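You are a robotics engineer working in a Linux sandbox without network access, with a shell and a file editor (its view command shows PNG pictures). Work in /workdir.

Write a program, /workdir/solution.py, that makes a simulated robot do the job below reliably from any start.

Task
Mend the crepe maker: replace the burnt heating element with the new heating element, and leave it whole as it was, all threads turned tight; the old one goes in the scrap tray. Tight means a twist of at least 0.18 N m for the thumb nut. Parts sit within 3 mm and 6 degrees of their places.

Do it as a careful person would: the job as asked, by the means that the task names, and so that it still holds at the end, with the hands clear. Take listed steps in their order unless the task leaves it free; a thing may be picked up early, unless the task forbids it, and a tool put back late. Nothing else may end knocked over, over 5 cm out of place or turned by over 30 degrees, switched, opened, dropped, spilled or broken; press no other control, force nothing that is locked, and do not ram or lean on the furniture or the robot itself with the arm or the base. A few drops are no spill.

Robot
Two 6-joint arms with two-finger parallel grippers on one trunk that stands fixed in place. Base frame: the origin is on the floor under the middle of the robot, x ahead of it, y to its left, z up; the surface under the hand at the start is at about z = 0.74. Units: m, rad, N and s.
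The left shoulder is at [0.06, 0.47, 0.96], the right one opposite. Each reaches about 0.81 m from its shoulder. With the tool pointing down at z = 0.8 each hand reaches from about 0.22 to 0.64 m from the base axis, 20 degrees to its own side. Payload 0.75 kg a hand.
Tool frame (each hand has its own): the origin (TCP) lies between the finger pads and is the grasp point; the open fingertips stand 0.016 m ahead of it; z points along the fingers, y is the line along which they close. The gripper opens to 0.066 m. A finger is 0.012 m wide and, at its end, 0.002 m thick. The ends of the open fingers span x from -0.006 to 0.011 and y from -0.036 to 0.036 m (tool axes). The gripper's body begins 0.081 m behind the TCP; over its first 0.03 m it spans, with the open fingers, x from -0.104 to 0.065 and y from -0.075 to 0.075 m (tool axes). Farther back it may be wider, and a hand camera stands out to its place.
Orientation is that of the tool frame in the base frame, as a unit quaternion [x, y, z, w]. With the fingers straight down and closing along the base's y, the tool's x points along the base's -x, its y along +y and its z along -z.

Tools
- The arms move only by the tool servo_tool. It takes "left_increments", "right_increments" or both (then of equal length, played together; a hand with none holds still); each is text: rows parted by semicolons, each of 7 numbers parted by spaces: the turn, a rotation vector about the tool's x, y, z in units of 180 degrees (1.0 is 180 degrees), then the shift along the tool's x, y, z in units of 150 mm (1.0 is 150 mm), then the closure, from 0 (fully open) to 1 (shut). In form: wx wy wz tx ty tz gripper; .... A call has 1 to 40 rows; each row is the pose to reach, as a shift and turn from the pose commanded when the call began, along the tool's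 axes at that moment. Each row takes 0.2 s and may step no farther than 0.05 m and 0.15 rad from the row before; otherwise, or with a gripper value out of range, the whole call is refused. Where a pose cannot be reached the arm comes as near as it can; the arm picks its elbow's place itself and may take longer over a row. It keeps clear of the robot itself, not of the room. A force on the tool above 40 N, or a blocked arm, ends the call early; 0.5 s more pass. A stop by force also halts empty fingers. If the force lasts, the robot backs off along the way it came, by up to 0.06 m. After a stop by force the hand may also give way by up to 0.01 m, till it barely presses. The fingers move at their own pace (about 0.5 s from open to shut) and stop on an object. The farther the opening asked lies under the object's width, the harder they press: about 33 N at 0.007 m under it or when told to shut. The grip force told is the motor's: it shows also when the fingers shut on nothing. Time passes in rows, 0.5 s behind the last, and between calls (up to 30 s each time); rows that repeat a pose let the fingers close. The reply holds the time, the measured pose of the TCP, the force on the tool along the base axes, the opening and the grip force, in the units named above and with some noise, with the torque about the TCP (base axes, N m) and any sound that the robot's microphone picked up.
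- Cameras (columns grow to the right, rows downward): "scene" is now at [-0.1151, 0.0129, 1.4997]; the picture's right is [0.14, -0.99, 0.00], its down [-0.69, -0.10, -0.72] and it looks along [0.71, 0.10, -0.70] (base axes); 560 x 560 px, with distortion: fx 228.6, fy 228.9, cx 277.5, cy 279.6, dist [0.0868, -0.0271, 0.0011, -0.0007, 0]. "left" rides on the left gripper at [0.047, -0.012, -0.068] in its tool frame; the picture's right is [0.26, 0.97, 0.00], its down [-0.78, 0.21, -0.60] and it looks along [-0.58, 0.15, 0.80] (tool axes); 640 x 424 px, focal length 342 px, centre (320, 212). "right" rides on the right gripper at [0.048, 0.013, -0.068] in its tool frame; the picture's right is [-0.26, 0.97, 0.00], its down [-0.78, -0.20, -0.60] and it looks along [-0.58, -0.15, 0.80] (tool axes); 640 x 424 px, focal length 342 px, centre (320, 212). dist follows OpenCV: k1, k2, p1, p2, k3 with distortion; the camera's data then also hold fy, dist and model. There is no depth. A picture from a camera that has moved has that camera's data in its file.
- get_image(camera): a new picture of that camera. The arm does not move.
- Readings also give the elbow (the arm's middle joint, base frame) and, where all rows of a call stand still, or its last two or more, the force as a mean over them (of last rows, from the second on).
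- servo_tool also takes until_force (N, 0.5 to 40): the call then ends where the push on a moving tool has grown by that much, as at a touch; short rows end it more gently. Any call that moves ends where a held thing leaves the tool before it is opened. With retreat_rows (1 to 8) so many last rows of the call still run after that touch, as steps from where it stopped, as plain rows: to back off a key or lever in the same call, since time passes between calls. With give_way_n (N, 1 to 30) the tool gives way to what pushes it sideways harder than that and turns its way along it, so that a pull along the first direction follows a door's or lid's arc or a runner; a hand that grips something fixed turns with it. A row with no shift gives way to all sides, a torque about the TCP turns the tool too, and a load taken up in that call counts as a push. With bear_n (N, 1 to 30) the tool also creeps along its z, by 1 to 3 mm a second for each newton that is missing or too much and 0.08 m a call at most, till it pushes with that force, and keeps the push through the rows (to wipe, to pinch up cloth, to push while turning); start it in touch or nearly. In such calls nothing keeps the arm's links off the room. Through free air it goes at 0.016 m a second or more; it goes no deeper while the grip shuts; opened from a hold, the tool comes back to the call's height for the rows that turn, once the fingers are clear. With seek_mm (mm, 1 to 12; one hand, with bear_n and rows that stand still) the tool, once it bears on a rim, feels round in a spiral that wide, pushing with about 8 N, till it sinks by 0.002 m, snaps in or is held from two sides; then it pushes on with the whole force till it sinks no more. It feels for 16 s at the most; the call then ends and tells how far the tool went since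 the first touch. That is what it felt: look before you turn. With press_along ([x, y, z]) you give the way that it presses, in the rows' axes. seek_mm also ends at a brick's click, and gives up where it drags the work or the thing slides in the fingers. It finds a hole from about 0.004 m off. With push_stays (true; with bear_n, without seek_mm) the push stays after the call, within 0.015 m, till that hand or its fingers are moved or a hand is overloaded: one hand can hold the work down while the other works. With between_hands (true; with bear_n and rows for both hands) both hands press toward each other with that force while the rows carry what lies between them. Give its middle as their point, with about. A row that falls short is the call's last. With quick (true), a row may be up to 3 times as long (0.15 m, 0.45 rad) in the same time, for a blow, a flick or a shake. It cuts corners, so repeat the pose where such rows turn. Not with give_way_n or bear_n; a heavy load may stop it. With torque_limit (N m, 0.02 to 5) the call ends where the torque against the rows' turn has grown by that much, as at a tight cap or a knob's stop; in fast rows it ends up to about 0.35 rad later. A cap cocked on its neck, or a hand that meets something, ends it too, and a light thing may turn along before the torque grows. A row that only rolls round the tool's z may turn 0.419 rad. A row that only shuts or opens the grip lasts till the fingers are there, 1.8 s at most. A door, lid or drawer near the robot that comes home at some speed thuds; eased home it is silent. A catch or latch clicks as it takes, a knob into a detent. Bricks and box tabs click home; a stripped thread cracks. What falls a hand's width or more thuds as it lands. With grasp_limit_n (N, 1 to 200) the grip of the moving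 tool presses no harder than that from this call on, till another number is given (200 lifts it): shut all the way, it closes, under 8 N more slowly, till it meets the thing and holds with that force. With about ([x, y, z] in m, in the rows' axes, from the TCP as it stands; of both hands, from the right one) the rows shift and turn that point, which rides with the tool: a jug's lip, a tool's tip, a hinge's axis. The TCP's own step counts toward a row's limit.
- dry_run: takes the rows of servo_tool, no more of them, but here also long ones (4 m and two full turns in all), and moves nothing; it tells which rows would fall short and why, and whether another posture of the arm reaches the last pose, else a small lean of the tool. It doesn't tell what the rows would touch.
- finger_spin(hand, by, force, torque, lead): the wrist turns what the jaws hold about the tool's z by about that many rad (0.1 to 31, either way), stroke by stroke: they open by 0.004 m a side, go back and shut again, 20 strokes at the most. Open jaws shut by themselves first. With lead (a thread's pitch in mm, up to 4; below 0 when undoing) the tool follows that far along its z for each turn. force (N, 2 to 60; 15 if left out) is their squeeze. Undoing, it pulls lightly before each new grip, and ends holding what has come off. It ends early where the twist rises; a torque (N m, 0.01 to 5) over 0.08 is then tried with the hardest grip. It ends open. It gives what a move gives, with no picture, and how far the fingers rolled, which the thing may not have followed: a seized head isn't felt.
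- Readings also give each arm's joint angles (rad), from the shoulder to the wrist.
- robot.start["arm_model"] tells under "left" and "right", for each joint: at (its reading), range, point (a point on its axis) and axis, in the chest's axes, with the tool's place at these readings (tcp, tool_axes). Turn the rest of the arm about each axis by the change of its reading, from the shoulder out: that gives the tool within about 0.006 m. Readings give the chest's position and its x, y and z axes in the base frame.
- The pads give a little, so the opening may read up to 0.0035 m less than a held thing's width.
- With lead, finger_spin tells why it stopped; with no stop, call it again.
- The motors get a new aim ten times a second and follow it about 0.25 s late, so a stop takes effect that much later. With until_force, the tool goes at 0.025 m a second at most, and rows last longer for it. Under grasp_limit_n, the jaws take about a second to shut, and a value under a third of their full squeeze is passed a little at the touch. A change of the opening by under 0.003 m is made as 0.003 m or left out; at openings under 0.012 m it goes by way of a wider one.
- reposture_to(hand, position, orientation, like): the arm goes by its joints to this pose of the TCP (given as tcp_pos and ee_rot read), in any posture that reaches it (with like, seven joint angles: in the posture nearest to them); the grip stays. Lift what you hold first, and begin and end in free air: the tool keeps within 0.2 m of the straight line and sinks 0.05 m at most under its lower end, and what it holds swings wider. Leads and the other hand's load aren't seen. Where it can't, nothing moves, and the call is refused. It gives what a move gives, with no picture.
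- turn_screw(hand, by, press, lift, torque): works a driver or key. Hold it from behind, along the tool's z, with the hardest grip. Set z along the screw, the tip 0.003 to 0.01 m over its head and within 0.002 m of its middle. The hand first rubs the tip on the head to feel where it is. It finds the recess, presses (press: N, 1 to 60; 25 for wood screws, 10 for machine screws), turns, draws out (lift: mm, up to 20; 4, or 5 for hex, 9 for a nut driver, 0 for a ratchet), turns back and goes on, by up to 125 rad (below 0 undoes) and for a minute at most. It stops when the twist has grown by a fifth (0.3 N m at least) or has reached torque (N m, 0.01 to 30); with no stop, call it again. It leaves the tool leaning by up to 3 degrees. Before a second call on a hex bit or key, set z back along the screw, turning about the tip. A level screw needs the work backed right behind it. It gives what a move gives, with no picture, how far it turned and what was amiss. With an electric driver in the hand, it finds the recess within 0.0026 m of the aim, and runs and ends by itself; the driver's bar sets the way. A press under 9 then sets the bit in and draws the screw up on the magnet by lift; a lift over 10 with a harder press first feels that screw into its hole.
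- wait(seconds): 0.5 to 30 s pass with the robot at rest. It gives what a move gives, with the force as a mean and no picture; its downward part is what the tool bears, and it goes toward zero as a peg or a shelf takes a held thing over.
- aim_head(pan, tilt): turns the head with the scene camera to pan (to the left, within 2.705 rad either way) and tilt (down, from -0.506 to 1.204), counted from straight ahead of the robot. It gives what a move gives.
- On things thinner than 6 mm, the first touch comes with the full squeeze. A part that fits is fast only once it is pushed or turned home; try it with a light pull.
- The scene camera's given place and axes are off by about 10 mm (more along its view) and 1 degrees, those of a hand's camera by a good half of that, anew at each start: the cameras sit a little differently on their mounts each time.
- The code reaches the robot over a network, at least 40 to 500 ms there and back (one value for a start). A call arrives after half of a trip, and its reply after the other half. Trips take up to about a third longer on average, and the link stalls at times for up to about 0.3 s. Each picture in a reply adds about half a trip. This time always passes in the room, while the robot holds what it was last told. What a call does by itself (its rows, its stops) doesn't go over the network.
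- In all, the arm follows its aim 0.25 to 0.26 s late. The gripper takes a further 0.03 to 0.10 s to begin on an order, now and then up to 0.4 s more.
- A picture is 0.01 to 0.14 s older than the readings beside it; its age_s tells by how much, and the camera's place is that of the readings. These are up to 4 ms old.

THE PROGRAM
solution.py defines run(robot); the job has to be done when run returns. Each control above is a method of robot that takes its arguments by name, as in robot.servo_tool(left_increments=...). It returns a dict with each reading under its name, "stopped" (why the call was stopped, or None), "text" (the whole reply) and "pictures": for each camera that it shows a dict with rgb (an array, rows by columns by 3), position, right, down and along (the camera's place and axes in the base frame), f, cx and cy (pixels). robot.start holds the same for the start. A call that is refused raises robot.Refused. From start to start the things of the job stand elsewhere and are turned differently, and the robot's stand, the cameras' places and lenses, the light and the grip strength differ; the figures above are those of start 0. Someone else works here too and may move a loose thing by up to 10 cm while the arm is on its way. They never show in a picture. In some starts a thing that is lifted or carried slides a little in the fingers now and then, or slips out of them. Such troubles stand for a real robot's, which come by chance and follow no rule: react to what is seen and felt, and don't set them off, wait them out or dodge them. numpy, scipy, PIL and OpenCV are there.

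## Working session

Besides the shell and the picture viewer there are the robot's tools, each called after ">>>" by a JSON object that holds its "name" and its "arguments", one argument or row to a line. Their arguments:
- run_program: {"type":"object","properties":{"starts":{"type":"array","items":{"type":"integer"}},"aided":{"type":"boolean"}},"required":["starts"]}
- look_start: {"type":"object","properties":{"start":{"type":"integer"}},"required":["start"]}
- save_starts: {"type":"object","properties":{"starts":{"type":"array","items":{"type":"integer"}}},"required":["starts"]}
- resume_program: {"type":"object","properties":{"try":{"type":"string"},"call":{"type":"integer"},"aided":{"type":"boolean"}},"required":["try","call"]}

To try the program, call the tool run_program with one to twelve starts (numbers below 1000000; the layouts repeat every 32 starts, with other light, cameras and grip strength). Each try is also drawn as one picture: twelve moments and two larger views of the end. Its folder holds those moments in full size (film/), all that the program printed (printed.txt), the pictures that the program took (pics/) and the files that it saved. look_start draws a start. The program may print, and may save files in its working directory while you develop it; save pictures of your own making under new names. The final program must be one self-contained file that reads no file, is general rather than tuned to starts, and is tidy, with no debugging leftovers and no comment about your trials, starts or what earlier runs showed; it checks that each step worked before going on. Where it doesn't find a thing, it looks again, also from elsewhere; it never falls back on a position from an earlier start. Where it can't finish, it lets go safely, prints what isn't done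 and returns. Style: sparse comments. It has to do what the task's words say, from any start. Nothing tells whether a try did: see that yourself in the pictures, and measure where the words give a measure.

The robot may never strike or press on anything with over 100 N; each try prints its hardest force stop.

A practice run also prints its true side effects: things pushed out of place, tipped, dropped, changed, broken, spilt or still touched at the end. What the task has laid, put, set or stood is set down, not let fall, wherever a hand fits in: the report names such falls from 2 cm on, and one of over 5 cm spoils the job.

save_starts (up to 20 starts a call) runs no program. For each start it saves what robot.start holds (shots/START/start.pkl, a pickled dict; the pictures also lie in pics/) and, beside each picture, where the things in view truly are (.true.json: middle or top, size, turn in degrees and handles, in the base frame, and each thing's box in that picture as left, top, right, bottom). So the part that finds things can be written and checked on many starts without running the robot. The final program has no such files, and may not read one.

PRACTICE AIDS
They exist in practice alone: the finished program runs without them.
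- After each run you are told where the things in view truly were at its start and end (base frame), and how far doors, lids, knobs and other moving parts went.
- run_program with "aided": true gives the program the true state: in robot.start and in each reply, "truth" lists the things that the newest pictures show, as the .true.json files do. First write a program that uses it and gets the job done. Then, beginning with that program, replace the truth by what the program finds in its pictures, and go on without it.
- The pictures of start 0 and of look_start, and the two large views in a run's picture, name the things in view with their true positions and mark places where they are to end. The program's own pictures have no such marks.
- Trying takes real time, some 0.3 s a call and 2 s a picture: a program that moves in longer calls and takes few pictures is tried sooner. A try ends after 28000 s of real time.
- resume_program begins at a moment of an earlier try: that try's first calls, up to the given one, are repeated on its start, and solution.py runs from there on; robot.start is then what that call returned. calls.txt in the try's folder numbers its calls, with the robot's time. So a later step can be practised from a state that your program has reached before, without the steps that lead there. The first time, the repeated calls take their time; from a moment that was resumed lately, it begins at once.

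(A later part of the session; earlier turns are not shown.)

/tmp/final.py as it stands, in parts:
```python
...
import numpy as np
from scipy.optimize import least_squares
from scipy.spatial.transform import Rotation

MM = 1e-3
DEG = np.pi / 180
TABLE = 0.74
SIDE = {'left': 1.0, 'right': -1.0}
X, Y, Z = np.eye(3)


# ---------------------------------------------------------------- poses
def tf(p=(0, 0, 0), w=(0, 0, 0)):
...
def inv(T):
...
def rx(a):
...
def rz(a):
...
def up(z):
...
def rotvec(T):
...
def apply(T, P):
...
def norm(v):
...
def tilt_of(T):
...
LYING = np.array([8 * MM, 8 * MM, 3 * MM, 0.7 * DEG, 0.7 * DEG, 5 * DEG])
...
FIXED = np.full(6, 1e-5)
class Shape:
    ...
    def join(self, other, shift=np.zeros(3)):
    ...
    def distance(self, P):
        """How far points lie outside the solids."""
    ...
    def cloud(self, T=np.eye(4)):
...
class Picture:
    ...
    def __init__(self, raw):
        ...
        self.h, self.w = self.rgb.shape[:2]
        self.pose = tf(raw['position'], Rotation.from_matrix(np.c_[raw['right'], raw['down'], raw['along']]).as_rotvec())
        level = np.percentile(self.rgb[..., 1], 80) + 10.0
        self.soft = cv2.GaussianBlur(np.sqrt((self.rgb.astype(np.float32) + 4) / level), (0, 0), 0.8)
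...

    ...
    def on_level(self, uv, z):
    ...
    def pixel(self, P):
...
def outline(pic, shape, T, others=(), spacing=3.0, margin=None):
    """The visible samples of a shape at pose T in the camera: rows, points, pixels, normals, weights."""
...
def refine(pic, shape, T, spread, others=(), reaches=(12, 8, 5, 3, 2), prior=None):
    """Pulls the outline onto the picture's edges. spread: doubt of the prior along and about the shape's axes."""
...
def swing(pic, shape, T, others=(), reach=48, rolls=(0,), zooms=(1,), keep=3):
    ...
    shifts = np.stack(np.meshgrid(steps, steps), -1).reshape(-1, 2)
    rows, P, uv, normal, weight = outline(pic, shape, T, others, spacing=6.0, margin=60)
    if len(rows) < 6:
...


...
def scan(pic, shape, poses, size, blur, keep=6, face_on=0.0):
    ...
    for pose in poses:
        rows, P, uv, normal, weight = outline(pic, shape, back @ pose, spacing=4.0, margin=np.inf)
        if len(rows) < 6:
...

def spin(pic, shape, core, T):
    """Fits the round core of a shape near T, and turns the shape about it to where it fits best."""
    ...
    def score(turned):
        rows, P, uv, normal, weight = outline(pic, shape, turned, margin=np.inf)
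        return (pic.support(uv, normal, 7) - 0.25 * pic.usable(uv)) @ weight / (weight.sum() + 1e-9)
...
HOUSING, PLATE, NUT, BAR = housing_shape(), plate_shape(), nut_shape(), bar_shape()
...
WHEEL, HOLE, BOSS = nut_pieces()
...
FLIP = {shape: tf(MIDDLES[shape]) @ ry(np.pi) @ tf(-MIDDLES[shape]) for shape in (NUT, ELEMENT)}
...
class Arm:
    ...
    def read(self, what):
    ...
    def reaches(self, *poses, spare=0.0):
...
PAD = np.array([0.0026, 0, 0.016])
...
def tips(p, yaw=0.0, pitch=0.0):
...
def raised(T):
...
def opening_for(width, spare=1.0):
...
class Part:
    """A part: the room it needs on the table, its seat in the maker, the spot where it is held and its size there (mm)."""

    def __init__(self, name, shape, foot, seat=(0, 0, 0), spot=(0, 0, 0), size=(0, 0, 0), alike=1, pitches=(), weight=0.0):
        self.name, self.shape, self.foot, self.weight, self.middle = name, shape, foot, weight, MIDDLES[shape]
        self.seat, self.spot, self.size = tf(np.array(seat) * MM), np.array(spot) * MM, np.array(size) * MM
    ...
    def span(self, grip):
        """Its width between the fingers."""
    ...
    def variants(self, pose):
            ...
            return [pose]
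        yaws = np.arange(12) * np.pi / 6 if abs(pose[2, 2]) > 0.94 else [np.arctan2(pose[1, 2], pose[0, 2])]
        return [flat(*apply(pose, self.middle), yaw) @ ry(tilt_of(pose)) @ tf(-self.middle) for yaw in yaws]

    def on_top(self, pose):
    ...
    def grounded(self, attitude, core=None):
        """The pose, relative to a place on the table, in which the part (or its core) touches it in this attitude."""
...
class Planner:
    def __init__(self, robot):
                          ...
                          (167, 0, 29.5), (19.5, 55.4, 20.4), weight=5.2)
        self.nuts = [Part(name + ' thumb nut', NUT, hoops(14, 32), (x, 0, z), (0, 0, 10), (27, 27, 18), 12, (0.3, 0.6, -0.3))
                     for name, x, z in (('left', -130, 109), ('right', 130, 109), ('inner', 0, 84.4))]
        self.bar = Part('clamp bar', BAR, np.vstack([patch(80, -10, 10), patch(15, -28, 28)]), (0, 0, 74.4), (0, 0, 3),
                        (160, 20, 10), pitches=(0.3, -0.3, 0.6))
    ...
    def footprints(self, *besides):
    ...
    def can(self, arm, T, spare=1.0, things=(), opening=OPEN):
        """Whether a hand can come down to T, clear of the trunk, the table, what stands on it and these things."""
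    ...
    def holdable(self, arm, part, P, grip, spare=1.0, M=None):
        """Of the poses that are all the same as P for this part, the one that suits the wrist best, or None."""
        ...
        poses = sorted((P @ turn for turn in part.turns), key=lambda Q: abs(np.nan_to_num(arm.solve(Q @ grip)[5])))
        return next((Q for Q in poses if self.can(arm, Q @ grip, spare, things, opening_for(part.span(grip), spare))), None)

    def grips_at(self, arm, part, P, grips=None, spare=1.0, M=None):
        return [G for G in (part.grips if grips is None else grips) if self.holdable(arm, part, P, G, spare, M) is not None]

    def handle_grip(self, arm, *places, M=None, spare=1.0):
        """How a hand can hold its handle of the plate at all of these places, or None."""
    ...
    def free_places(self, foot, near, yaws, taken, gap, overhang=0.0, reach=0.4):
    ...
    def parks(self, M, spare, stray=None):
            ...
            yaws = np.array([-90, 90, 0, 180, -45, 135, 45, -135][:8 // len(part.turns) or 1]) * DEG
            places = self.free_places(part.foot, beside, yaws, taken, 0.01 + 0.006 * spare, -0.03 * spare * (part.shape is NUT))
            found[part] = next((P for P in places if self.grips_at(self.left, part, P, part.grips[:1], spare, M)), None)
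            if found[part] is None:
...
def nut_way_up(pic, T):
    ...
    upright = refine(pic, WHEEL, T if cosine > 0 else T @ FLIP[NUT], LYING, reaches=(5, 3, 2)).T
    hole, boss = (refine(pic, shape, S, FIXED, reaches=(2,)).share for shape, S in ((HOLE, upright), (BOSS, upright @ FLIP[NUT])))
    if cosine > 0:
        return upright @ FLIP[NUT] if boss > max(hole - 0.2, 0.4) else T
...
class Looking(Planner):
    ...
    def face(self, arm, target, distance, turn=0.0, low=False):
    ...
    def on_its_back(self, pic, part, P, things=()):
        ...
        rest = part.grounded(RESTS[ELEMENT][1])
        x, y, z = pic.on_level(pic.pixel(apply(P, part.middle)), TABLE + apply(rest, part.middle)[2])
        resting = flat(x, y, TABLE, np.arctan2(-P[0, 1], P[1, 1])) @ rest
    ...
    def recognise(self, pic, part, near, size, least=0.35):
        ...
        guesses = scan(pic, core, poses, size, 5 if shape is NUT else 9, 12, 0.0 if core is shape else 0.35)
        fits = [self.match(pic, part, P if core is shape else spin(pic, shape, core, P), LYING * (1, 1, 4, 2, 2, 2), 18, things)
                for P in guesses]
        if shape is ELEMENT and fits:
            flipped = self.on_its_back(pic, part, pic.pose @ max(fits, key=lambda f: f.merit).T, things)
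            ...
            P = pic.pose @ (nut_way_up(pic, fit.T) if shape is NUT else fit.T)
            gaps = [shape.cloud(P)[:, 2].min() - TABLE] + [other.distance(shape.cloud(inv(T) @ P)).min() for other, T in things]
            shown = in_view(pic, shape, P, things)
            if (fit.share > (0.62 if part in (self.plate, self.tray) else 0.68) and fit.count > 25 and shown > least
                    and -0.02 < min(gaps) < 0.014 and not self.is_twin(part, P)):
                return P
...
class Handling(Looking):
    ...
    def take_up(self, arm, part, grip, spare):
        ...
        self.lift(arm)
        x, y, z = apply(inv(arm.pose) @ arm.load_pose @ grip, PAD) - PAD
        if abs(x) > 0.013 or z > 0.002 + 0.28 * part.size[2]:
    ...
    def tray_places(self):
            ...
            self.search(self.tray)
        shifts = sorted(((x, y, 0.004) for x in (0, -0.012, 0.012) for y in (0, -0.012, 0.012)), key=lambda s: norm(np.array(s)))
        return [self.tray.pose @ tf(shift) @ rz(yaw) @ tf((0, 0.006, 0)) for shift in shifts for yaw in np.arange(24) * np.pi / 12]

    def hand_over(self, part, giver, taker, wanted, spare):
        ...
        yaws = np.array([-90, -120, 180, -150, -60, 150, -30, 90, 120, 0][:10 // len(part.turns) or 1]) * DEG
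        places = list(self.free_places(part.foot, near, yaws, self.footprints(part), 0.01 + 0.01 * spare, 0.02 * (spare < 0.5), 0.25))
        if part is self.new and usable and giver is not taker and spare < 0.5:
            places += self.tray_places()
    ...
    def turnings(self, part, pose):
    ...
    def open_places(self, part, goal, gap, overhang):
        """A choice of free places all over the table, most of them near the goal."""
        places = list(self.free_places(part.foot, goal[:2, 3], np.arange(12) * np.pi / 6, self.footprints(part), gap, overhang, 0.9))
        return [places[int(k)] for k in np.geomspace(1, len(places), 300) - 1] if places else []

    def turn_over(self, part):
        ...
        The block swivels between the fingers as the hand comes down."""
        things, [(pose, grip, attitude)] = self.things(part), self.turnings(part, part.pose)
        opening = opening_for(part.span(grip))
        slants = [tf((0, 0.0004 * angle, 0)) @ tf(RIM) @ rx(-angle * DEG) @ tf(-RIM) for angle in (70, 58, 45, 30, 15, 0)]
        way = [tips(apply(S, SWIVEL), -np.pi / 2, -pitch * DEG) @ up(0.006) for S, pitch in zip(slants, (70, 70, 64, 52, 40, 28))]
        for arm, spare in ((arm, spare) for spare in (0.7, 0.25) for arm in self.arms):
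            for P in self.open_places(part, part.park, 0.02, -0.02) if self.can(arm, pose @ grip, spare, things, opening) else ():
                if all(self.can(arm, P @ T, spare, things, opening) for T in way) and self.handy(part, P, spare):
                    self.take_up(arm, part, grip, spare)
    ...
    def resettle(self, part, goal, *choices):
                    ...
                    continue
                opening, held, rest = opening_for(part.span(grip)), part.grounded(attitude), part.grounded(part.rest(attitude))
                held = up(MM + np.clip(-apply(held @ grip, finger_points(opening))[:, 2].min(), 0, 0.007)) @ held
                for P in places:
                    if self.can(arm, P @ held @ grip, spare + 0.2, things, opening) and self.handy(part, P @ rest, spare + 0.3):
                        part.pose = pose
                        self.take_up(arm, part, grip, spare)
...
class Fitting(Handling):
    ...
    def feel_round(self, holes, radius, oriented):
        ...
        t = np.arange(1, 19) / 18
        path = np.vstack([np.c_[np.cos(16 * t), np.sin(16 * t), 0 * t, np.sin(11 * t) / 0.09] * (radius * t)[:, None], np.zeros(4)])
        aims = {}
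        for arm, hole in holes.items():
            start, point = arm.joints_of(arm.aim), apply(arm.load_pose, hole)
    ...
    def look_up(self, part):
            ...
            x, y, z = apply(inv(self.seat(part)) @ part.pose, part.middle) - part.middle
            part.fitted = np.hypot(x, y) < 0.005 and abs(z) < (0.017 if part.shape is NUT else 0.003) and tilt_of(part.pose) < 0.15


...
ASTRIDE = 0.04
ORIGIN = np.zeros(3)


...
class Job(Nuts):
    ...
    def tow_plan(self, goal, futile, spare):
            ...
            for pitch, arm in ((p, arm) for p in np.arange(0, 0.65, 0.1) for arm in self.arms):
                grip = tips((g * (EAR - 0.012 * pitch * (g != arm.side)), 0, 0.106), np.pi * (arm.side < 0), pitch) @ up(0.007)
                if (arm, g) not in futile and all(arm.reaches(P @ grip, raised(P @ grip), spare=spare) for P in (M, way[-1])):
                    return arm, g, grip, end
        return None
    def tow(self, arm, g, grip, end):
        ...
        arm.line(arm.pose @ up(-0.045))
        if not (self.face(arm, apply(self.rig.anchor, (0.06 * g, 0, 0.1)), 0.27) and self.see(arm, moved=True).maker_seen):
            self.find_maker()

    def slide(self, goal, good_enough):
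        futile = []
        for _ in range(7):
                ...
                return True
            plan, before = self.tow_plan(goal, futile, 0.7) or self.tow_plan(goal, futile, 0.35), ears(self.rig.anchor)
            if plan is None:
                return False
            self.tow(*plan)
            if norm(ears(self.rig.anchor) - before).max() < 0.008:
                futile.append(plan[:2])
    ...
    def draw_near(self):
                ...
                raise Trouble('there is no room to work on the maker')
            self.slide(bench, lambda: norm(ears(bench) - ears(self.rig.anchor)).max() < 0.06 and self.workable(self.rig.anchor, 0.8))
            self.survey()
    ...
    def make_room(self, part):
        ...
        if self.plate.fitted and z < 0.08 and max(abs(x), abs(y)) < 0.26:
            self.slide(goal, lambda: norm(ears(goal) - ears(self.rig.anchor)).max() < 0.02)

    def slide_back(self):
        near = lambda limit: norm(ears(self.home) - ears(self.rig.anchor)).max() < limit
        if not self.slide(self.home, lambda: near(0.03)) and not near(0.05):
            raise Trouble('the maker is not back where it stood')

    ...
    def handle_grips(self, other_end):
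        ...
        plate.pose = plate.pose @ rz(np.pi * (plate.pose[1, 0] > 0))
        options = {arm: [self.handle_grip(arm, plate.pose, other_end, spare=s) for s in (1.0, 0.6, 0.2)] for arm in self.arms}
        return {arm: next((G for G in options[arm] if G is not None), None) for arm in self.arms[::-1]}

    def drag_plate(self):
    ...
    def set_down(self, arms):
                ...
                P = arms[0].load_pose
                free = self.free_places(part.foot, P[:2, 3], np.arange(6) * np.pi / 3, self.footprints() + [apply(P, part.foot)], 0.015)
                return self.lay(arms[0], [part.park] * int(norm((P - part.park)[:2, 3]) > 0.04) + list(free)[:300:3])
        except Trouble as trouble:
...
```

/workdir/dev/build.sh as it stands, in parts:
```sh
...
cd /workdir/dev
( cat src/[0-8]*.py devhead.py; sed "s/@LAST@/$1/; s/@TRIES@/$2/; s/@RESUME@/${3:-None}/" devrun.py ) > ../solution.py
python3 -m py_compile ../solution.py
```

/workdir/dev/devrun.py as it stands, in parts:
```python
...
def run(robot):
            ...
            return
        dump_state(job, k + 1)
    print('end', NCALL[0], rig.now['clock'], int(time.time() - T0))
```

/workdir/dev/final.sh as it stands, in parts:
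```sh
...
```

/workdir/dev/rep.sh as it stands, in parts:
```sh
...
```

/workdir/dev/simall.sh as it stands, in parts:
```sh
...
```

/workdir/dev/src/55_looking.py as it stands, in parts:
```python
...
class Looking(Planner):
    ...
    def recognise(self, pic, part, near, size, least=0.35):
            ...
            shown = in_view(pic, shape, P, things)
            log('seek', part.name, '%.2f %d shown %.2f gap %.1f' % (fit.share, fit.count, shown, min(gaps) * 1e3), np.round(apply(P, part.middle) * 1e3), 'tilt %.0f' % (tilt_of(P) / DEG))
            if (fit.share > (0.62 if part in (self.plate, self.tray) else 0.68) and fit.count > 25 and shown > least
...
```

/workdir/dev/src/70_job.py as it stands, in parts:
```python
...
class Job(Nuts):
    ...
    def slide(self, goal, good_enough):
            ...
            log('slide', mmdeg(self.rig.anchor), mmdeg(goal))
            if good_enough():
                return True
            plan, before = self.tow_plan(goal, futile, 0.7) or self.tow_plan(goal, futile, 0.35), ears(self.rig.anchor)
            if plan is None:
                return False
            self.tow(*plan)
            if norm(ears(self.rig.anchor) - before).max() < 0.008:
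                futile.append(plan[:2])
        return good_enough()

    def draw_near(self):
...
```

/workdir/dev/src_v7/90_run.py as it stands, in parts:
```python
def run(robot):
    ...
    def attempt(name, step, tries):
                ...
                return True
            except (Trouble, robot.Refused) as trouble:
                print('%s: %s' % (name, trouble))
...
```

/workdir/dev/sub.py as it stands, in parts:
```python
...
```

```bash
cd /workdir/dev; mkdir -p /tmp/before; for d in /tmp/sim_start*; do cp $d/log.txt /tmp/before/$(basename $d).txt 2>/dev/null; done; cat > /tmp/e.py <<'EOF'
from sub import sub
sub('00', 'from scipy.optimize import least_squares\n', '')
sub('20', '''        self.pose = tf(raw['position'], Rotation.from_matrix(np.c_[raw['right'], raw['down'], raw['along']]).as_rotvec())
''', '''        self.pose = tf(raw['position'], rotvec(np.c_[raw['right'], raw['down'], raw['along']]))
''')
sub('20', 'rows, P, uv, normal, weight = outline(pic, shape, T, others, spacing=6.0', 'rows, P, _, normal, weight = outline(pic, shape, T, others, spacing=6.0')
sub('20', 'rows, P, uv, normal, weight = outline(pic, shape, back @ pose', 'rows, P, _, normal, weight = outline(pic, shape, back @ pose')
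sub('20', 'rows, P, uv, normal, weight = outline(pic, shape, turned, margin=np.inf)', 'uv, normal, weight = outline(pic, shape, turned, margin=np.inf)[2:]')
sub('50', '''    """A part: the room it needs on the table, its seat in the maker, the spot where it is held and its size there (mm)."""

    def __init__(self, name, shape, foot, seat=(0, 0, 0), spot=(0, 0, 0), size=(0, 0, 0), alike=1, pitches=(), weight=0.0):
''', '''    """A part: the room it needs on the table, its seat in the maker, where it is held and its size there (mm)."""

    def __init__(self, name, shape, foot, seat=ORIGIN, spot=ORIGIN, size=ORIGIN, alike=1, pitches=(), weight=0.0):
''')
sub('65', 'ORIGIN = np.zeros(3)\n', '')
sub('00', 'X, Y, Z = np.eye(3)\n', 'X, Y, Z = np.eye(3)\nORIGIN = np.zeros(3)\n')
sub('50', '''(x, 0, z), (0, 0, 10), (27, 27, 18), 12, (0.3, 0.6, -0.3))
''', '''(x, 0, z), (0, 0, 10), (27, 27, 18),
                          alike=12, pitches=(0.3, 0.6, -0.3))
''')
sub('50', '''        return next((Q for Q in poses if self.can(arm, Q @ grip, spare, things, opening_for(part.span(grip), spare))), None)
''', '''        opening = opening_for(part.span(grip), spare)
        return next((Q for Q in poses if self.can(arm, Q @ grip, spare, things, opening)), None)
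''')
sub('50', '''        return [G for G in (part.grips if grips is None else grips) if self.holdable(arm, part, P, G, spare, M) is not None]
''', '''        grips = part.grips if grips is None else grips
        return [G for G in grips if self.holdable(arm, part, P, G, spare, M) is not None]
''')
sub('50', '''            places = self.free_places(part.foot, beside, yaws, taken, 0.01 + 0.006 * spare, -0.03 * spare * (part.shape is NUT))
''', '''            overhang = -0.03 * spare * (part.shape is NUT)
            places = self.free_places(part.foot, beside, yaws, taken, 0.01 + 0.006 * spare, overhang)
''')
sub('55', '''    hole, boss = (refine(pic, shape, S, FIXED, reaches=(2,)).share for shape, S in ((HOLE, upright), (BOSS, upright @ FLIP[NUT])))
''', '''    hole = refine(pic, HOLE, upright, FIXED, reaches=(2,)).share
    boss = refine(pic, BOSS, upright @ FLIP[NUT], FIXED, reaches=(2,)).share
''')
sub('55', '''        fits = [self.match(pic, part, P if core is shape else spin(pic, shape, core, P), LYING * (1, 1, 4, 2, 2, 2), 18, things)
                for P in guesses]
''', '''        guesses = guesses if core is shape else [spin(pic, shape, core, P) for P in guesses]
        fits = [self.match(pic, part, P, LYING * (1, 1, 4, 2, 2, 2), 18, things) for P in guesses]
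''')
sub('55', '''            gaps = [shape.cloud(P)[:, 2].min() - TABLE] + [other.distance(shape.cloud(inv(T) @ P)).min() for other, T in things]
''', '''            gaps = [other.distance(shape.cloud(inv(T) @ P)).min() for other, T in things]
            gap = min(shape.cloud(P)[:, 2].min() - TABLE, *gaps)
''')
sub('55', 'min(gaps) * 1e3', 'gap * 1e3')
sub('55', '-0.02 < min(gaps) < 0.014', '-0.02 < gap < 0.014')
sub('55', '''        x, y, z = pic.on_level(pic.pixel(apply(P, part.middle))''', '''        x, y, _ = pic.on_level(pic.pixel(apply(P, part.middle))''')
sub('60', 'x, y, z = apply(inv(arm.pose) @ arm.load_pose @ grip, PAD) - PAD', 'x, _, z = apply(inv(arm.pose) @ arm.load_pose @ grip, PAD) - PAD')
sub('60', '''        shifts = sorted(((x, y, 0.004) for x in (0, -0.012, 0.012) for y in (0, -0.012, 0.012)), key=lambda s: norm(np.array(s)))
        return [self.tray.pose @ tf(shift) @ rz(yaw) @ tf((0, 0.006, 0)) for shift in shifts for yaw in np.arange(24) * np.pi / 12]
''', '''        shifts = sorted(((x, y, 0.004) for x in (0, -0.012, 0.012) for y in (0, -0.012, 0.012)), key=norm)
        return [self.tray.pose @ tf(shift) @ rz(yaw) @ tf((0, 0.006, 0))
                for shift in shifts for yaw in np.arange(24) * np.pi / 12]
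''')
sub('60', '''        places = list(self.free_places(part.foot, near, yaws, self.footprints(part), 0.01 + 0.01 * spare, 0.02 * (spare < 0.5), 0.25))
''', '''        gap, overhang = 0.01 + 0.01 * spare, 0.02 * (spare < 0.5)
        places = list(self.free_places(part.foot, near, yaws, self.footprints(part), gap, overhang, 0.25))
''')
sub('60', '''        places = list(self.free_places(part.foot, goal[:2, 3], np.arange(12) * np.pi / 6, self.footprints(part), gap, overhang, 0.9))
''', '''        yaws = np.arange(12) * np.pi / 6
        places = list(self.free_places(part.foot, goal[:2, 3], yaws, self.footprints(part), gap, overhang, 0.9))
''')
sub('60', '''        things, [(pose, grip, attitude)] = self.things(part), self.turnings(part, part.pose)
        opening = opening_for(part.span(grip))
        slants = [tf((0, 0.0004 * angle, 0)) @ tf(RIM) @ rx(-angle * DEG) @ tf(-RIM) for angle in (70, 58, 45, 30, 15, 0)]
        way = [tips(apply(S, SWIVEL), -np.pi / 2, -pitch * DEG) @ up(0.006) for S, pitch in zip(slants, (70, 70, 64, 52, 40, 28))]
        for arm, spare in ((arm, spare) for spare in (0.7, 0.25) for arm in self.arms):
            for P in self.open_places(part, part.park, 0.02, -0.02) if self.can(arm, pose @ grip, spare, things, opening) else ():
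''', '''        pose, grip, _ = self.turnings(part, part.pose)[0]
        things, opening, way = self.things(part), opening_for(part.span(grip)), []
        for slant, pitch in ((70, 70), (58, 70), (45, 64), (30, 52), (15, 40), (0, 28)):
            S = tf((0, 0.0004 * slant, 0)) @ tf(RIM) @ rx(-slant * DEG) @ tf(-RIM)
            way.append(tips(apply(S, SWIVEL), -np.pi / 2, -pitch * DEG) @ up(0.006))
        for arm, spare in ((arm, spare) for spare in (0.7, 0.25) for arm in self.arms):
            if not self.can(arm, pose @ grip, spare, things, opening):
                continue
            for P in self.open_places(part, part.park, 0.02, -0.02):
''')
sub('60', '''                opening, held, rest = opening_for(part.span(grip)), part.grounded(attitude), part.grounded(part.rest(attitude))
''', '''                opening = opening_for(part.span(grip))
                held, rest = part.grounded(attitude), part.grounded(part.rest(attitude))
''')
sub('60', '''                    if self.can(arm, P @ held @ grip, spare + 0.2, things, opening) and self.handy(part, P @ rest, spare + 0.3):
''', '''                    if (self.can(arm, P @ held @ grip, spare + 0.2, things, opening)
                            and self.handy(part, P @ rest, spare + 0.3)):
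''')
sub('60', '''        path = np.vstack([np.c_[np.cos(16 * t), np.sin(16 * t), 0 * t, np.sin(11 * t) / 0.09] * (radius * t)[:, None], np.zeros(4)])
        aims = {}
''', '''        spiral = np.c_[np.cos(16 * t), np.sin(16 * t), 0 * t, np.sin(11 * t) / 0.09] * (radius * t)[:, None]
        path, aims = np.vstack([spiral, np.zeros(4)]), {}
''')
sub('60', '''            part.fitted = np.hypot(x, y) < 0.005 and abs(z) < (0.017 if part.shape is NUT else 0.003) and tilt_of(part.pose) < 0.15
''', '''            height = 0.017 if part.shape is NUT else 0.003
            part.fitted = np.hypot(x, y) < 0.005 and abs(z) < height and tilt_of(part.pose) < 0.15
''')
sub('70', '''                grip = tips((g * (EAR - 0.012 * pitch * (g != arm.side)), 0, 0.106), np.pi * (arm.side < 0), pitch) @ up(0.007)
                if (arm, g) not in futile and all(arm.reaches(P @ grip, raised(P @ grip), spare=spare) for P in (M, way[-1])):
''', '''                x = g * (EAR - 0.012 * pitch * (g != arm.side))
                grip = tips((x, 0, 0.106), np.pi * (arm.side < 0), pitch) @ up(0.007)
                first, last = M @ grip, way[-1] @ grip
                if (arm, g) not in futile and arm.reaches(first, raised(first), last, raised(last), spare=spare):
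''')
sub('70', '''        if not (self.face(arm, apply(self.rig.anchor, (0.06 * g, 0, 0.1)), 0.27) and self.see(arm, moved=True).maker_seen):
''', '''        target = apply(self.rig.anchor, (0.06 * g, 0, 0.1))
        if not (self.face(arm, target, 0.27) and self.see(arm, moved=True).maker_seen):
''')
sub('70', '''    def slide(self, goal, good_enough):
''', '''    def off_by(self, goal):
        return norm(ears(goal) - ears(self.rig.anchor)).max()

    def slide(self, goal, good_enough):
''')
sub('70', '''            plan, before = self.tow_plan(goal, futile, 0.7) or self.tow_plan(goal, futile, 0.35), ears(self.rig.anchor)
''', '''            plan, before = self.tow_plan(goal, futile, 0.7) or self.tow_plan(goal, futile, 0.35), self.rig.anchor
''')
sub('70', 'if norm(ears(self.rig.anchor) - before).max() < 0.008:', 'if self.off_by(before) < 0.008:')
sub('70', 'lambda: norm(ears(bench) - ears(self.rig.anchor)).max() < 0.06 and', 'lambda: self.off_by(bench) < 0.06 and')
sub('70', 'lambda: norm(ears(goal) - ears(self.rig.anchor)).max() < 0.02)', 'lambda: self.off_by(goal) < 0.02)')
sub('70', '''        near = lambda limit: norm(ears(self.home) - ears(self.rig.anchor)).max() < limit
        if not self.slide(self.home, lambda: near(0.03)) and not near(0.05):
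''', '''        self.slide(self.home, lambda: self.off_by(self.home) < 0.03)
        if self.off_by(self.home) >= 0.05:
''')
sub('70', '''        options = {arm: [self.handle_grip(arm, plate.pose, other_end, spare=s) for s in (1.0, 0.6, 0.2)] for arm in self.arms}
''', '''        options = {arm: [self.handle_grip(arm, plate.pose, other_end, spare=s) for s in (1.0, 0.6, 0.2)]
                   for arm in self.arms}
''')
sub('70', '''                free = self.free_places(part.foot, P[:2, 3], np.arange(6) * np.pi / 3, self.footprints() + [apply(P, part.foot)], 0.015)
''', '''                taken = self.footprints() + [apply(P, part.foot)]
                free = self.free_places(part.foot, P[:2, 3], np.arange(6) * np.pi / 3, taken, 0.015)
''')
EOF
python3 - < /tmp/e.py && ./final.sh /tmp/final.py; python3 unused.py /tmp/final.py; awk 'length>120{print FNR": "length": "$0}' /tmp/final.py; ./build.sh 99 6 && RUNS='01[6789]' ./simall.sh 0.06 1 > /tmp/o.txt; ./rep.sh 30; n=0; for d in /tmp/sim_start*; do diff <(sed 's/rt *[0-9]*$//' $d/log.txt) <(sed 's/rt *[0-9]*$//' /tmp/before/$(basename $d).txt) > /dev/null || { n=$((n+1)); echo differs $d; }; done; echo $n
```

```text
982:        r, g, b = cv2.split(np.log(cv2.GaussianBlur(pic.sample(uv, pic.rgb).astype(np.float32), (0, 0), 0.7) + 3))
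unused arg find_tray self
unused arg lose self
unused arg on_its_back self
unused arg attach self
unused arg carry self
unused arg release self
ok 40 of 40
82:18 !! put the plate back: the plate is not down in its seat (call 331)
114:18 !! put the plate back: the plate is not down in its seat (call 329)
0
```

```bash
cd /workdir/dev; cat > /tmp/e.py <<'EOF'
from sub import sub
sub('70', '''            if good_enough():
                return True
''', '''            if good_enough():
                return
''')
sub('70', '''            if plan is None:
                return False
''', '''            if plan is None:
                return
''')
sub('70', '''                futile.append(plan[:2])
        return good_enough()
''', '''                futile.append(plan[:2])
''')
sub('90', 'except (Trouble, robot.Refused) as trouble:', 'except (Trouble, ValueError, robot.Refused) as trouble:')
s=open('devrun.py').read().replace('''        else:
            return
        dump_state''','''        else:
            job.retire(); return
        dump_state''')
open('devrun.py','w').write(s)
EOF
python3 - < /tmp/e.py && ./build.sh 99 6 && RUNS='019' ./simall.sh > /tmp/o.txt; ./rep.sh 30; cp -r src src_v8; cat t24.py | head -30
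```

```text
ok 12 of 12
from t12 import *
import multiprocessing as mp, re
def cases(run):
    """all pictures on which the element was sought"""
    k=None; n=0; out=[]
    for l in open(f'/workdir/runs/{run}/log.txt',errors='ignore'):
        m=re.match(r'STATE (\d+)',l)
        if m: n=int(m.group(1))
        m=re.match(r'#\d+ pic (\d+)',l)
        if m: k=int(m.group(1))
        m=re.match(r'seek (\w+) element',l)
        if m and (run,n,k,m.group(1)) not in out: out.append((run,n,k,m.group(1)))
    return out
def one(c):
    run,n,k,name=c; pic=handpic(run,k); job=jobat(run,n,pic); part=next(p for p in job.parts if name in p.name); part.fitted=False
    near=pic.on_level(np.array([320,212-85.]),TABLE); L=[]; lib.log=lambda *a:L.append(' '.join(map(str,a)))
    tr=[t for t in pic.d['truth'] or [] if 'element' in t['name'] and ('burnt' in t['name'])==(name=='burnt')]
    if not tr: return None
    c0=np.array(tr[0]['centre'])
    if np.abs(c0-near)[:2].max()>0.13 or (tr[0]['tilt']<90 and k%3): return None
    t=time.time(); P=job.recognise(pic,part,near,0.13); t=time.time()-t
    tag='miss' if P is None else 'ok' if abs(tilt_of(P)/DEG-tr[0]['tilt'])<20 and norm((apply(P,(0,-.006,.0125))-c0)[:2])<0.03 else 'FALSE'
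    return tag,'%s %d %s %s %.1fs true tilt %d %s'%(run,k,name,tag,t,tr[0]['tilt'],L[0][18:] if L else '')
if __name__=='__main__':
    cv2.setNumThreads(1)
    C=[c for d in sorted(glob.glob('/workdir/runs/'+(sys.argv[1] if len(sys.argv)>1 else '018')+'_*')) for c in cases(os.path.basename(d))]
    print(len(C))
    with mp.Pool(2) as p: R_=[r for r in p.map(one,C,1) if r]
    for tag,s in R_:
        if tag!='ok' or 'tilt 17' in s: print(s)
```

```bash
cd /workdir/dev; cat > t29.py <<'EOF'
from t12 import *
import multiprocessing as mp, re
def cases(run):
    k=None; n=0; out=[]
    for l in open(f'/workdir/runs/{run}/log.txt',errors='ignore'):
        m=re.match(r'STATE (\d+)',l)
        if m: n=int(m.group(1))
        m=re.match(r'#\d+ pic (\d+)',l)
        if m: k=int(m.group(1))
        m=re.match(r'found (\w+) thumb nut \[(.*)\]',l)
        if m:
            v=np.array(m.group(2).split(),float); P=tf(v[:3]*MM,v[3:]*DEG)
            out+=[(run,n,k-1,m.group(1),P,.13),(run,n,k,m.group(1),P,.035)]
    return out
def one(c):
    run,n,k,name,Q,size=c; pic=handpic(run,k); job=jobat(run,n,pic); part=next(p for p in job.parts if name+' thumb' in p.name); part.fitted=False
    L=[]; lib.log=lambda *a:L.append(' '.join(map(str,a)))
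    P=job.recognise(pic,part,Q[:3,3],size)
    return '%s %d %s was %.0f now %s | %s'%(run,k,name,tilt_of(Q)/DEG,None if P is None else '%.0f z %.1f d %.1f'%(tilt_of(P)/DEG,(apply(P,part.middle)[2]-TABLE)*1e3,norm(apply(P-Q,part.middle))*1e3),L[0][:40] if L else '')
if __name__=='__main__':
    cv2.setNumThreads(1)
    C=[c for d in sorted(glob.glob('/workdir/runs/01[6-9]_*')) for c in cases(os.path.basename(d))]
    with mp.Pool(2) as p:
        for r in p.map(one,C,1): print(r)
EOF
OMP_NUM_THREADS=1 python3 t29.py
```

```text
016_start68 70 inner was 178 now 180 z 66.8 d 1.7 | way up: hole 0.57 boss 0.57
016_start68 71 inner was 178 now 178 z 66.3 d 1.5 | way up: hole 0.23 boss 0.81
016_start68 75 inner was 179 now 179 z 6.0 d 4.0 | way up: hole 0.56 boss 0.71
016_start68 76 inner was 179 now 179 z 7.4 d 0.2 | way up: hole 0.38 boss 0.88
016_start68 80 inner was 89 now 89 z 13.6 d 3.5 | seek inner thumb nut 0.91 59 shown 1.00 
016_start68 81 inner was 89 now 89 z 17.1 d 0.1 | seek inner thumb nut 0.92 105 shown 1.00
016_start68 85 inner was 0 now 0 z 12.8 d 1.8 | way up: hole 0.67 boss 0.36
016_start68 86 inner was 0 now 0 z 14.2 d 0.1 | way up: hole 1.00 boss 0.36
016_start68 89 inner was 95 now 90 z 27.4 d 13.3 | seek inner thumb nut 0.92 65 shown 1.00 
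016_start68 90 inner was 95 now 95 z 11.3 d 4.9 | seek inner thumb nut 0.87 93 shown 1.00 
016_start68 94 inner was 90 now 90 z 14.6 d 1.6 | seek inner thumb nut 0.97 65 shown 1.00 
016_start68 95 inner was 90 now 90 z 15.7 d 0.1 | seek inner thumb nut 0.88 116 shown 1.00
016_start68 99 inner was 0 now 0 z 12.9 d 1.2 | way up: hole 0.78 boss 0.32
016_start68 100 inner was 0 now 0 z 14.3 d 0.5 | way up: hole 1.00 boss 0.51
016_start68 150 inner was 90 now 90 z 14.1 d 2.4 | seek inner thumb nut 0.97 70 shown 1.00 
016_start68 151 inner was 90 now 89 z 15.6 d 1.0 | seek inner thumb nut 0.89 115 shown 1.00
016_start68 155 inner was 90 now 90 z 13.5 d 2.7 | seek inner thumb nut 0.99 69 shown 1.00 
016_start68 156 inner was 90 now 90 z 16.5 d 0.7 | seek inner thumb nut 0.91 117 shown 1.00
016_start68 160 inner was 0 now 0 z 13.5 d 1.8 | way up: hole 0.67 boss 0.14
016_start68 161 inner was 0 now 0 z 15.0 d 0.1 | way up: hole 1.00 boss 0.35
016_start70 35 left was 89 now 90 z 15.3 d 2.7 | seek left thumb nut 0.96 66 shown 1.00 g
016_start70 36 left was 89 now 89 z 16.6 d 1.4 | seek left thumb nut 0.99 103 shown 1.00 
016_start70 40 left was 89 now 90 z 14.2 d 4.9 | seek left thumb nut 0.99 67 shown 1.00 g
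016_start70 41 left was 89 now 89 z 18.2 d 0.2 | seek left thumb nut 0.91 105 shown 1.00 
016_start70 45 left was 0 now 0 z 10.4 d 4.3 | way up: hole 0.44 boss 0.21
016_start70 46 left was 0 now 0 z 14.7 d 0.1 | way up: hole 1.00 boss 0.25
016_start70 202 right was 0 now 0 z 126.8 d 2.5 | way up: hole 1.00 boss 0.00
016_start70 203 right was 0 now 0 z 127.7 d 1.3 | way up: hole 1.00 boss 0.07
018_start114 49 right was 0 now 0 z 126.9 d 1.0 | way up: hole 1.00 boss 0.04
018_start114 50 right was 0 now 0 z 127.7 d 0.3 | way up: hole 1.00 boss 0.08
018_start123 132 inner was 0 now 0 z 11.2 d 0.6 | way up: hole 0.78 boss 0.19
018_start123 133 inner was 0 now 0 z 10.5 d 0.1 | way up: hole 0.36 boss 0.22
018_start123 136 inner was 0 now 0 z 10.3 d 0.7 | way up: hole 1.00 boss 0.26
018_start123 137 inner was 0 now 0 z 10.7 d 0.1 | way up: hole 1.00 boss 0.02
019_start163 43 left was 0 now 176 z 8.0 d 4.4 | way up: hole 0.60 boss 0.55
019_start163 44 left was 0 now 179 z 6.5 d 5.7 | way up: hole 0.67 boss 0.84
019_start166 172 right was 179 now 174 z 7.4 d 4.9 | way up: hole 0.50 boss 0.75
019_start166 173 right was 179 now 178 z 7.1 d 0.1 | way up: hole 0.46 boss 0.80
019_start166 177 right was 89 now 89 z 16.9 d 2.7 | seek right thumb nut 0.94 64 shown 1.00 
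019_start166 178 right was 89 now 89 z 17.8 d 0.3 | seek right thumb nut 0.89 104 shown 1.00
019_start166 182 right was 0 now 0 z 14.6 d 3.0 | way up: hole 0.67 boss 0.00
019_start166 183 right was 0 now 1 z 14.4 d 0.1 | way up: hole 1.00 boss 0.36
019_start173 171 left was 90 now 93 z 11.9 d 2.3 | seek left thumb nut 0.96 68 shown 1.00 g
019_start173 172 left was 90 now 90 z 13.2 d 0.5 | seek left thumb nut 0.95 107 shown 1.00 
019_start173 176 left was 90 now 98 z 9.4 d 4.8 | seek left thumb nut 0.94 62 shown 1.00 g
019_start173 177 left was 90 now 90 z 12.6 d 1.1 | seek left thumb nut 0.95 105 shown 1.00 
019_start173 181 left was 0 now 0 z 9.0 d 3.4 | way up: hole 0.33 boss 0.32
019_start173 182 left was 0 now 0 z 10.0 d 2.2 | way up: hole 1.00 boss 0.03
019_start175 159 left was 0 now 0 z 10.7 d 2.5 | way up: hole 1.00 boss 0.03
019_start175 160 left was 0 now 0 z 12.4 d 0.3 | way up: hole 1.00 boss 0.08
019_start177 151 left was 0 now 6 z 15.9 d 3.9 | way up: hole 1.00 boss 0.00
019_start177 152 left was 0 now 0 z 11.3 d 1.2 | way up: hole 1.00 boss 0.23
```

>>> {"name": "run_program", "arguments": {
  "starts": [218,222,202,203,206,211,213,197,199,204,210,223],
  "aided": false
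}}

```text
start 218: the program ran to its end; ended at 1214 s after 595 calls; force stops 0; side effects: none; picture: runs/020_start218/film.png
truly, at the start (base frame, m): crepe maker housing middle [0.499, 0.112, 0.801], turned -74.0 degrees; heating element middle [0.38, -0.169, 0.752], turned 3.0 degrees; crepe plate middle [0.499, 0.112, 0.834], turned -74.0 degrees; thumb nut middle [0.463, 0.236, 0.858], turned -74.0 degrees; thumb nut middle [0.535, -0.013, 0.858], turned -74.0 degrees; maker scrap top [0.6, -0.37, 0.744], turned -90.0 degrees; scrap tray middle [0.6, -0.37, 0.751], turned -90.0 degrees
truly, at the end (base frame, m): crepe maker housing middle [0.497, 0.14, 0.801], turned -67.0 degrees; crepe plate middle [0.496, 0.138, 0.834], turned -67.0 degrees; thumb nut middle [0.446, 0.259, 0.858], turned 154.0 degrees; thumb nut middle [0.548, 0.02, 0.858], turned -54.0 degrees; burnt heating element middle [0.604, -0.37, 0.756], turned 0.0 degrees; maker scrap top [0.6, -0.37, 0.744], turned -90.0 degrees
end 595 1213.4 5304

start 222: the program ran to its end; ended at 1549 s after 638 calls; force stops 0; side effects: none; picture: runs/020_start222/film.png
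truly, at the start (base frame, m): crepe maker housing middle [0.437, 0.224, 0.801], turned -111.0 degrees; heating element middle [0.373, -0.128, 0.752], turned -82.0 degrees; crepe plate middle [0.437, 0.224, 0.834], turned -111.0 degrees; thumb nut middle [0.485, 0.345, 0.858], turned -111.0 degrees; thumb nut middle [0.39, 0.103, 0.858], turned -111.0 degrees; maker scrap top [0.6, -0.22, 0.744], turned -90.0 degrees; scrap tray middle [0.6, -0.22, 0.751], turned -90.0 degrees
truly, at the end (base frame, m): crepe maker housing middle [0.421, 0.235, 0.801], turned -115.0 degrees; crepe plate middle [0.422, 0.235, 0.834], turned -115.0 degrees; thumb nut middle [0.476, 0.353, 0.858], turned -160.0 degrees; thumb nut middle [0.367, 0.117, 0.858], turned 170.0 degrees; burnt heating element middle [0.602, -0.214, 0.756], turned -119.0 degrees; maker scrap top [0.6, -0.22, 0.744], turned -90.0 degrees; strawberry crepe roll middle [0.365, -1.015, 0.75], turned 0.0 degrees
!! lay the new element ready: the new element has slipped out of the fingers (call 36)
!! lay the new element ready: the new element is not where it was (call 44)
!! take the left thumb nut off: the left thumb nut has slipped out of the fingers (call 105)
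!! take the right thumb nut off: the right thumb nut has slipped out of the fingers (call 171)
end 638 1548.6 6040

start 202: the program ran to its end; ended at 1337 s after 735 calls; force stops 0; side effects: none; picture: runs/020_start202/film.png
truly, at the start (base frame, m): crepe maker housing middle [0.48, 0.059, 0.801], turned -94.0 degrees; heating element middle [0.343, -0.233, 0.752], turned -27.0 degrees; crepe plate middle [0.48, 0.059, 0.834], turned -94.0 degrees; thumb nut middle [0.489, 0.189, 0.858], turned -94.0 degrees; thumb nut middle [0.47, -0.07, 0.858], turned -94.0 degrees; maker scrap top [0.6, -0.32, 0.744], turned -90.0 degrees; scrap tray middle [0.6, -0.32, 0.751], turned -90.0 degrees
truly, at the end (base frame, m): crepe maker housing middle [0.478, 0.069, 0.801], turned -93.0 degrees; crepe plate middle [0.479, 0.068, 0.834], turned -93.0 degrees; thumb nut middle [0.485, 0.199, 0.858], turned 13.0 degrees; thumb nut middle [0.472, -0.06, 0.858], turned -141.0 degrees; burnt heating element middle [0.609, -0.321, 0.756], turned -135.0 degrees; maker scrap top [0.6, -0.32, 0.744], turned -90.0 degrees
!! take the left thumb nut off: the left thumb nut has slipped out of the fingers (call 111)
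!! put the clamp bar back: the clamp bar does not go on (call 355)
end 735 1337.2 5737

start 203: the program ran to its end; ended at 1257 s after 600 calls; force stops 0; side effects: none; picture: runs/020_start203/film.png
truly, at the start (base frame, m): crepe maker housing middle [0.561, 0.291, 0.801], turned -102.0 degrees; heating element middle [0.42, -0.027, 0.752], turned -69.0 degrees; crepe plate middle [0.561, 0.291, 0.834], turned -102.0 degrees; thumb nut middle [0.587, 0.419, 0.858], turned -102.0 degrees; thumb nut middle [0.535, 0.164, 0.858], turned -102.0 degrees; maker scrap top [0.65, -0.22, 0.744], turned -90.0 degrees; scrap tray middle [0.65, -0.22, 0.751], turned -90.0 degrees
truly, at the end (base frame, m): crepe maker housing middle [0.569, 0.284, 0.801], turned -107.0 degrees; crepe plate middle [0.568, 0.283, 0.834], turned -106.0 degrees; thumb nut middle [0.606, 0.408, 0.858], turned 91.0 degrees; thumb nut middle [0.532, 0.159, 0.858], turned 179.0 degrees; burnt heating element middle [0.652, -0.213, 0.756], turned -105.0 degrees; maker scrap top [0.65, -0.22, 0.744], turned -90.0 degrees; strawberry crepe roll middle [0.415, -1.015, 0.75], turned 0.0 degrees
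!! lay the new element ready: the new element has slipped out of the fingers (call 77)
end 600 1256.6 5372

start 206: the program ran to its end; ended at 1196 s after 576 calls; force stops 0; side effects: none; picture: runs/020_start206/film.png
truly, at the start (base frame, m): crepe maker housing middle [0.469, 0.214, 0.801], turned -83.0 degrees; heating element middle [0.368, -0.388, 0.752], turned -85.0 degrees; crepe plate middle [0.469, 0.214, 0.834], turned -83.0 degrees; thumb nut middle [0.454, 0.343, 0.858], turned -83.0 degrees; thumb nut middle [0.484, 0.085, 0.858], turned -83.0 degrees; maker scrap top [0.6, -0.27, 0.744], turned -90.0 degrees; leaflet middle [0.767, 0.144, 0.873], turned -88.0 degrees; scrap tray middle [0.6, -0.27, 0.751], turned -90.0 degrees
truly, at the end (base frame, m): crepe maker housing middle [0.465, 0.225, 0.801], turned -76.0 degrees; crepe plate middle [0.466, 0.224, 0.834], turned -76.0 degrees; thumb nut middle [0.434, 0.352, 0.858], turned 109.0 degrees; thumb nut middle [0.495, 0.099, 0.858], turned -133.0 degrees; burnt heating element middle [0.603, -0.267, 0.756], turned -135.0 degrees; maker scrap top [0.6, -0.27, 0.744], turned -90.0 degrees
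!! take the clamp bar off: there is no place within reach for the clamp bar (call 206)
end 576 1195.9 4944

start 211: the program ran to its end; ended at 1108 s after 571 calls; force stops 0; side effects: none; picture: runs/020_start211/film.png
truly, at the start (base frame, m): crepe maker housing middle [0.466, 0.191, 0.801], turned -62.0 degrees; heating element middle [0.366, -0.191, 0.752], turned 68.0 degrees; crepe plate middle [0.466, 0.191, 0.834], turned -62.0 degrees; thumb nut middle [0.405, 0.306, 0.858], turned -62.0 degrees; thumb nut middle [0.526, 0.076, 0.858], turned -62.0 degrees; maker scrap top [0.6, -0.22, 0.744], turned -90.0 degrees; scrap tray middle [0.6, -0.22, 0.751], turned -90.0 degrees
truly, at the end (base frame, m): crepe maker housing middle [0.465, 0.209, 0.801], turned -58.0 degrees; crepe plate middle [0.466, 0.208, 0.834], turned -58.0 degrees; thumb nut middle [0.396, 0.319, 0.858], turned 110.0 degrees; thumb nut middle [0.534, 0.099, 0.858], turned -77.0 degrees; burnt heating element middle [0.6, -0.215, 0.756], turned -120.0 degrees; maker scrap top [0.6, -0.22, 0.744], turned -90.0 degrees; strawberry crepe roll middle [0.365, -1.015, 0.75], turned 0.0 degrees
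end 571 1107.8 4805

start 213: the program ran to its end; ended at 1291 s after 699 calls; force stops 0; side effects: none; picture: runs/020_start213/film.png
truly, at the start (base frame, m): crepe maker housing middle [0.54, 0.158, 0.801], turned -67.0 degrees; heating element middle [0.443, -0.2, 0.752], turned 78.0 degrees; crepe plate middle [0.54, 0.158, 0.834], turned -67.0 degrees; thumb nut middle [0.489, 0.277, 0.858], turned -67.0 degrees; thumb nut middle [0.591, 0.038, 0.858], turned -67.0 degrees; maker scrap top [0.7, -0.27, 0.744], turned -90.0 degrees
truly, at the end (base frame, m): crepe maker housing middle [0.547, 0.149, 0.801], turned -56.0 degrees; crepe plate middle [0.547, 0.15, 0.834], turned -55.0 degrees; thumb nut middle [0.473, 0.257, 0.858], turned 73.0 degrees; thumb nut middle [0.62, 0.042, 0.858], turned -58.0 degrees; burnt heating element middle [0.708, -0.27, 0.756], turned -149.0 degrees; maker scrap top [0.7, -0.27, 0.744], turned -90.0 degrees
!! take the left thumb nut off: the left thumb nut has slipped out of the fingers (call 102)
!! pull the burnt element out: the burnt element has slipped out of the fingers (call 247)
!! screw the left thumb nut tight: the left thumb nut is not where it was (call 452)
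end 699 1291.4 5741

start 197: the program ran to its end; ended at 1051 s after 557 calls; force stops 0; side effects: none; picture: runs/020_start197/film.png
truly, at the start (base frame, m): crepe maker housing middle [0.464, 0.188, 0.801], turned -131.0 degrees; heating element middle [0.339, -0.25, 0.752], turned 156.0 degrees; crepe plate middle [0.464, 0.188, 0.834], turned -131.0 degrees; thumb nut middle [0.549, 0.286, 0.858], turned -131.0 degrees; thumb nut middle [0.378, 0.09, 0.858], turned -131.0 degrees; maker scrap top [0.6, -0.17, 0.744], turned -90.0 degrees; scrap tray middle [0.6, -0.17, 0.751], turned -90.0 degrees
truly, at the end (base frame, m): crepe maker housing middle [0.457, 0.192, 0.801], turned -132.0 degrees; crepe plate middle [0.456, 0.191, 0.834], turned -131.0 degrees; thumb nut middle [0.543, 0.289, 0.858], turned 38.0 degrees; thumb nut middle [0.371, 0.095, 0.858], turned 176.0 degrees; burnt heating element middle [0.599, -0.17, 0.756], turned -105.0 degrees; maker scrap top [0.6, -0.17, 0.744], turned -90.0 degrees; strawberry crepe roll middle [0.365, -0.965, 0.75], turned 0.0 degrees
end 557 1050.6 4360

start 199: the program ran to its end; ended at 1235 s after 612 calls; force stops 0; side effects: none; picture: runs/020_start199/film.png
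truly, at the start (base frame, m): crepe maker housing middle [0.567, 0.249, 0.801], turned -53.0 degrees; heating element middle [0.472, -0.197, 0.752], turned 164.0 degrees; crepe plate middle [0.567, 0.249, 0.834], turned -53.0 degrees; thumb nut middle [0.489, 0.353, 0.858], turned -53.0 degrees; thumb nut middle [0.644, 0.145, 0.858], turned -53.0 degrees; maker scrap top [0.7, -0.32, 0.744], turned -90.0 degrees
truly, at the end (base frame, m): crepe maker housing middle [0.557, 0.243, 0.801], turned -51.0 degrees; crepe plate middle [0.556, 0.242, 0.834], turned -51.0 degrees; thumb nut middle [0.474, 0.344, 0.858], turned 146.0 degrees; thumb nut middle [0.639, 0.142, 0.858], turned -98.0 degrees; burnt heating element middle [0.702, -0.314, 0.756], turned -135.0 degrees; maker scrap top [0.7, -0.32, 0.744], turned -90.0 degrees
end 612 1234.5 5559

start 204: the program ran to its end; ended at 1298 s after 555 calls; force stops 0; side effects: none; picture: runs/020_start204/film.png
truly, at the start (base frame, m): crepe maker housing middle [0.438, 0.115, 0.801], turned -99.0 degrees; heating element middle [0.343, -0.243, 0.752], turned 121.0 degrees; crepe plate middle [0.438, 0.115, 0.834], turned -99.0 degrees; thumb nut middle [0.46, 0.243, 0.858], turned -99.0 degrees; thumb nut middle [0.417, -0.014, 0.858], turned -99.0 degrees; maker scrap top [0.6, -0.37, 0.744], turned -90.0 degrees; leaflet middle [0.706, 0.009, 0.873], turned -90.0 degrees
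truly, at the end (base frame, m): crepe maker housing middle [0.438, 0.137, 0.801], turned -105.0 degrees; crepe plate middle [0.438, 0.135, 0.834], turned -105.0 degrees; thumb nut middle [0.471, 0.262, 0.858], turned 108.0 degrees; thumb nut middle [0.405, 0.011, 0.858], turned -53.0 degrees; burnt heating element middle [0.6, -0.368, 0.756], turned 165.0 degrees; maker scrap top [0.6, -0.37, 0.744], turned -90.0 degrees
end 555 1298.2 5462

start 210: the program ran to its end; ended at 793 s after 424 calls; force stops 0; side effects: none; picture: runs/020_start210/film.png
truly, at the start (base frame, m): crepe maker housing middle [0.478, 0.224, 0.801], turned -57.0 degrees; heating element middle [0.46, -0.382, 0.752], turned 84.0 degrees; crepe plate middle [0.478, 0.224, 0.834], turned -57.0 degrees; thumb nut middle [0.407, 0.332, 0.858], turned -57.0 degrees; thumb nut middle [0.55, 0.115, 0.858], turned -57.0 degrees; maker scrap top [0.479, -0.107, 0.744], turned -3.0 degrees; scrap tray middle [0.479, -0.107, 0.751], turned -3.0 degrees
truly, at the end (base frame, m): crepe maker housing middle [0.365, 0.224, 0.801], turned -91.0 degrees; heating element middle [0.357, -0.314, 0.752], turned -2.0 degrees; crepe plate middle [0.365, 0.224, 0.834], turned -91.0 degrees; thumb nut middle [0.368, 0.354, 0.858], turned -91.0 degrees; thumb nut middle [0.363, 0.094, 0.858], turned -91.0 degrees; maker scrap top [0.479, -0.107, 0.744], turned -3.0 degrees
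!! lay the new element ready: the new element cannot be laid aside (call 121)
!! lay the new element ready: the new element has slipped out of the fingers (call 130)
!! lay the new element ready: the new element has slipped out of the fingers (call 208)
!! lay the new element ready: the new element cannot be laid aside (call 292)
!! lay the new element ready: the new element cannot be laid aside (call 371)
!! lay the new element ready: the new element has slipped out of the fingers (call 421)

start 223: the program ran to its end; ended at 1195 s after 560 calls; force stops 0; side effects: none; picture: runs/020_start223/film.png
truly, at the start (base frame, m): crepe maker housing middle [0.555, 0.282, 0.801], turned -120.0 degrees; heating element middle [0.429, -0.1, 0.752], turned -173.0 degrees; crepe plate middle [0.555, 0.282, 0.834], turned -120.0 degrees; thumb nut middle [0.621, 0.394, 0.858], turned -120.0 degrees; thumb nut middle [0.49, 0.17, 0.858], turned -120.0 degrees; maker scrap top [0.7, -0.17, 0.744], turned -90.0 degrees
truly, at the end (base frame, m): crepe maker housing middle [0.576, 0.321, 0.801], turned -118.0 degrees; crepe plate middle [0.576, 0.32, 0.834], turned -118.0 degrees; thumb nut middle [0.637, 0.436, 0.858], turned 36.0 degrees; thumb nut middle [0.516, 0.206, 0.858], turned -139.0 degrees; burnt heating element middle [0.703, -0.175, 0.756], turned -136.0 degrees; maker scrap top [0.7, -0.17, 0.744], turned -90.0 degrees; strawberry crepe roll middle [0.465, -0.965, 0.75], turned 0.0 degrees
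end 560 1195.3 5090
```

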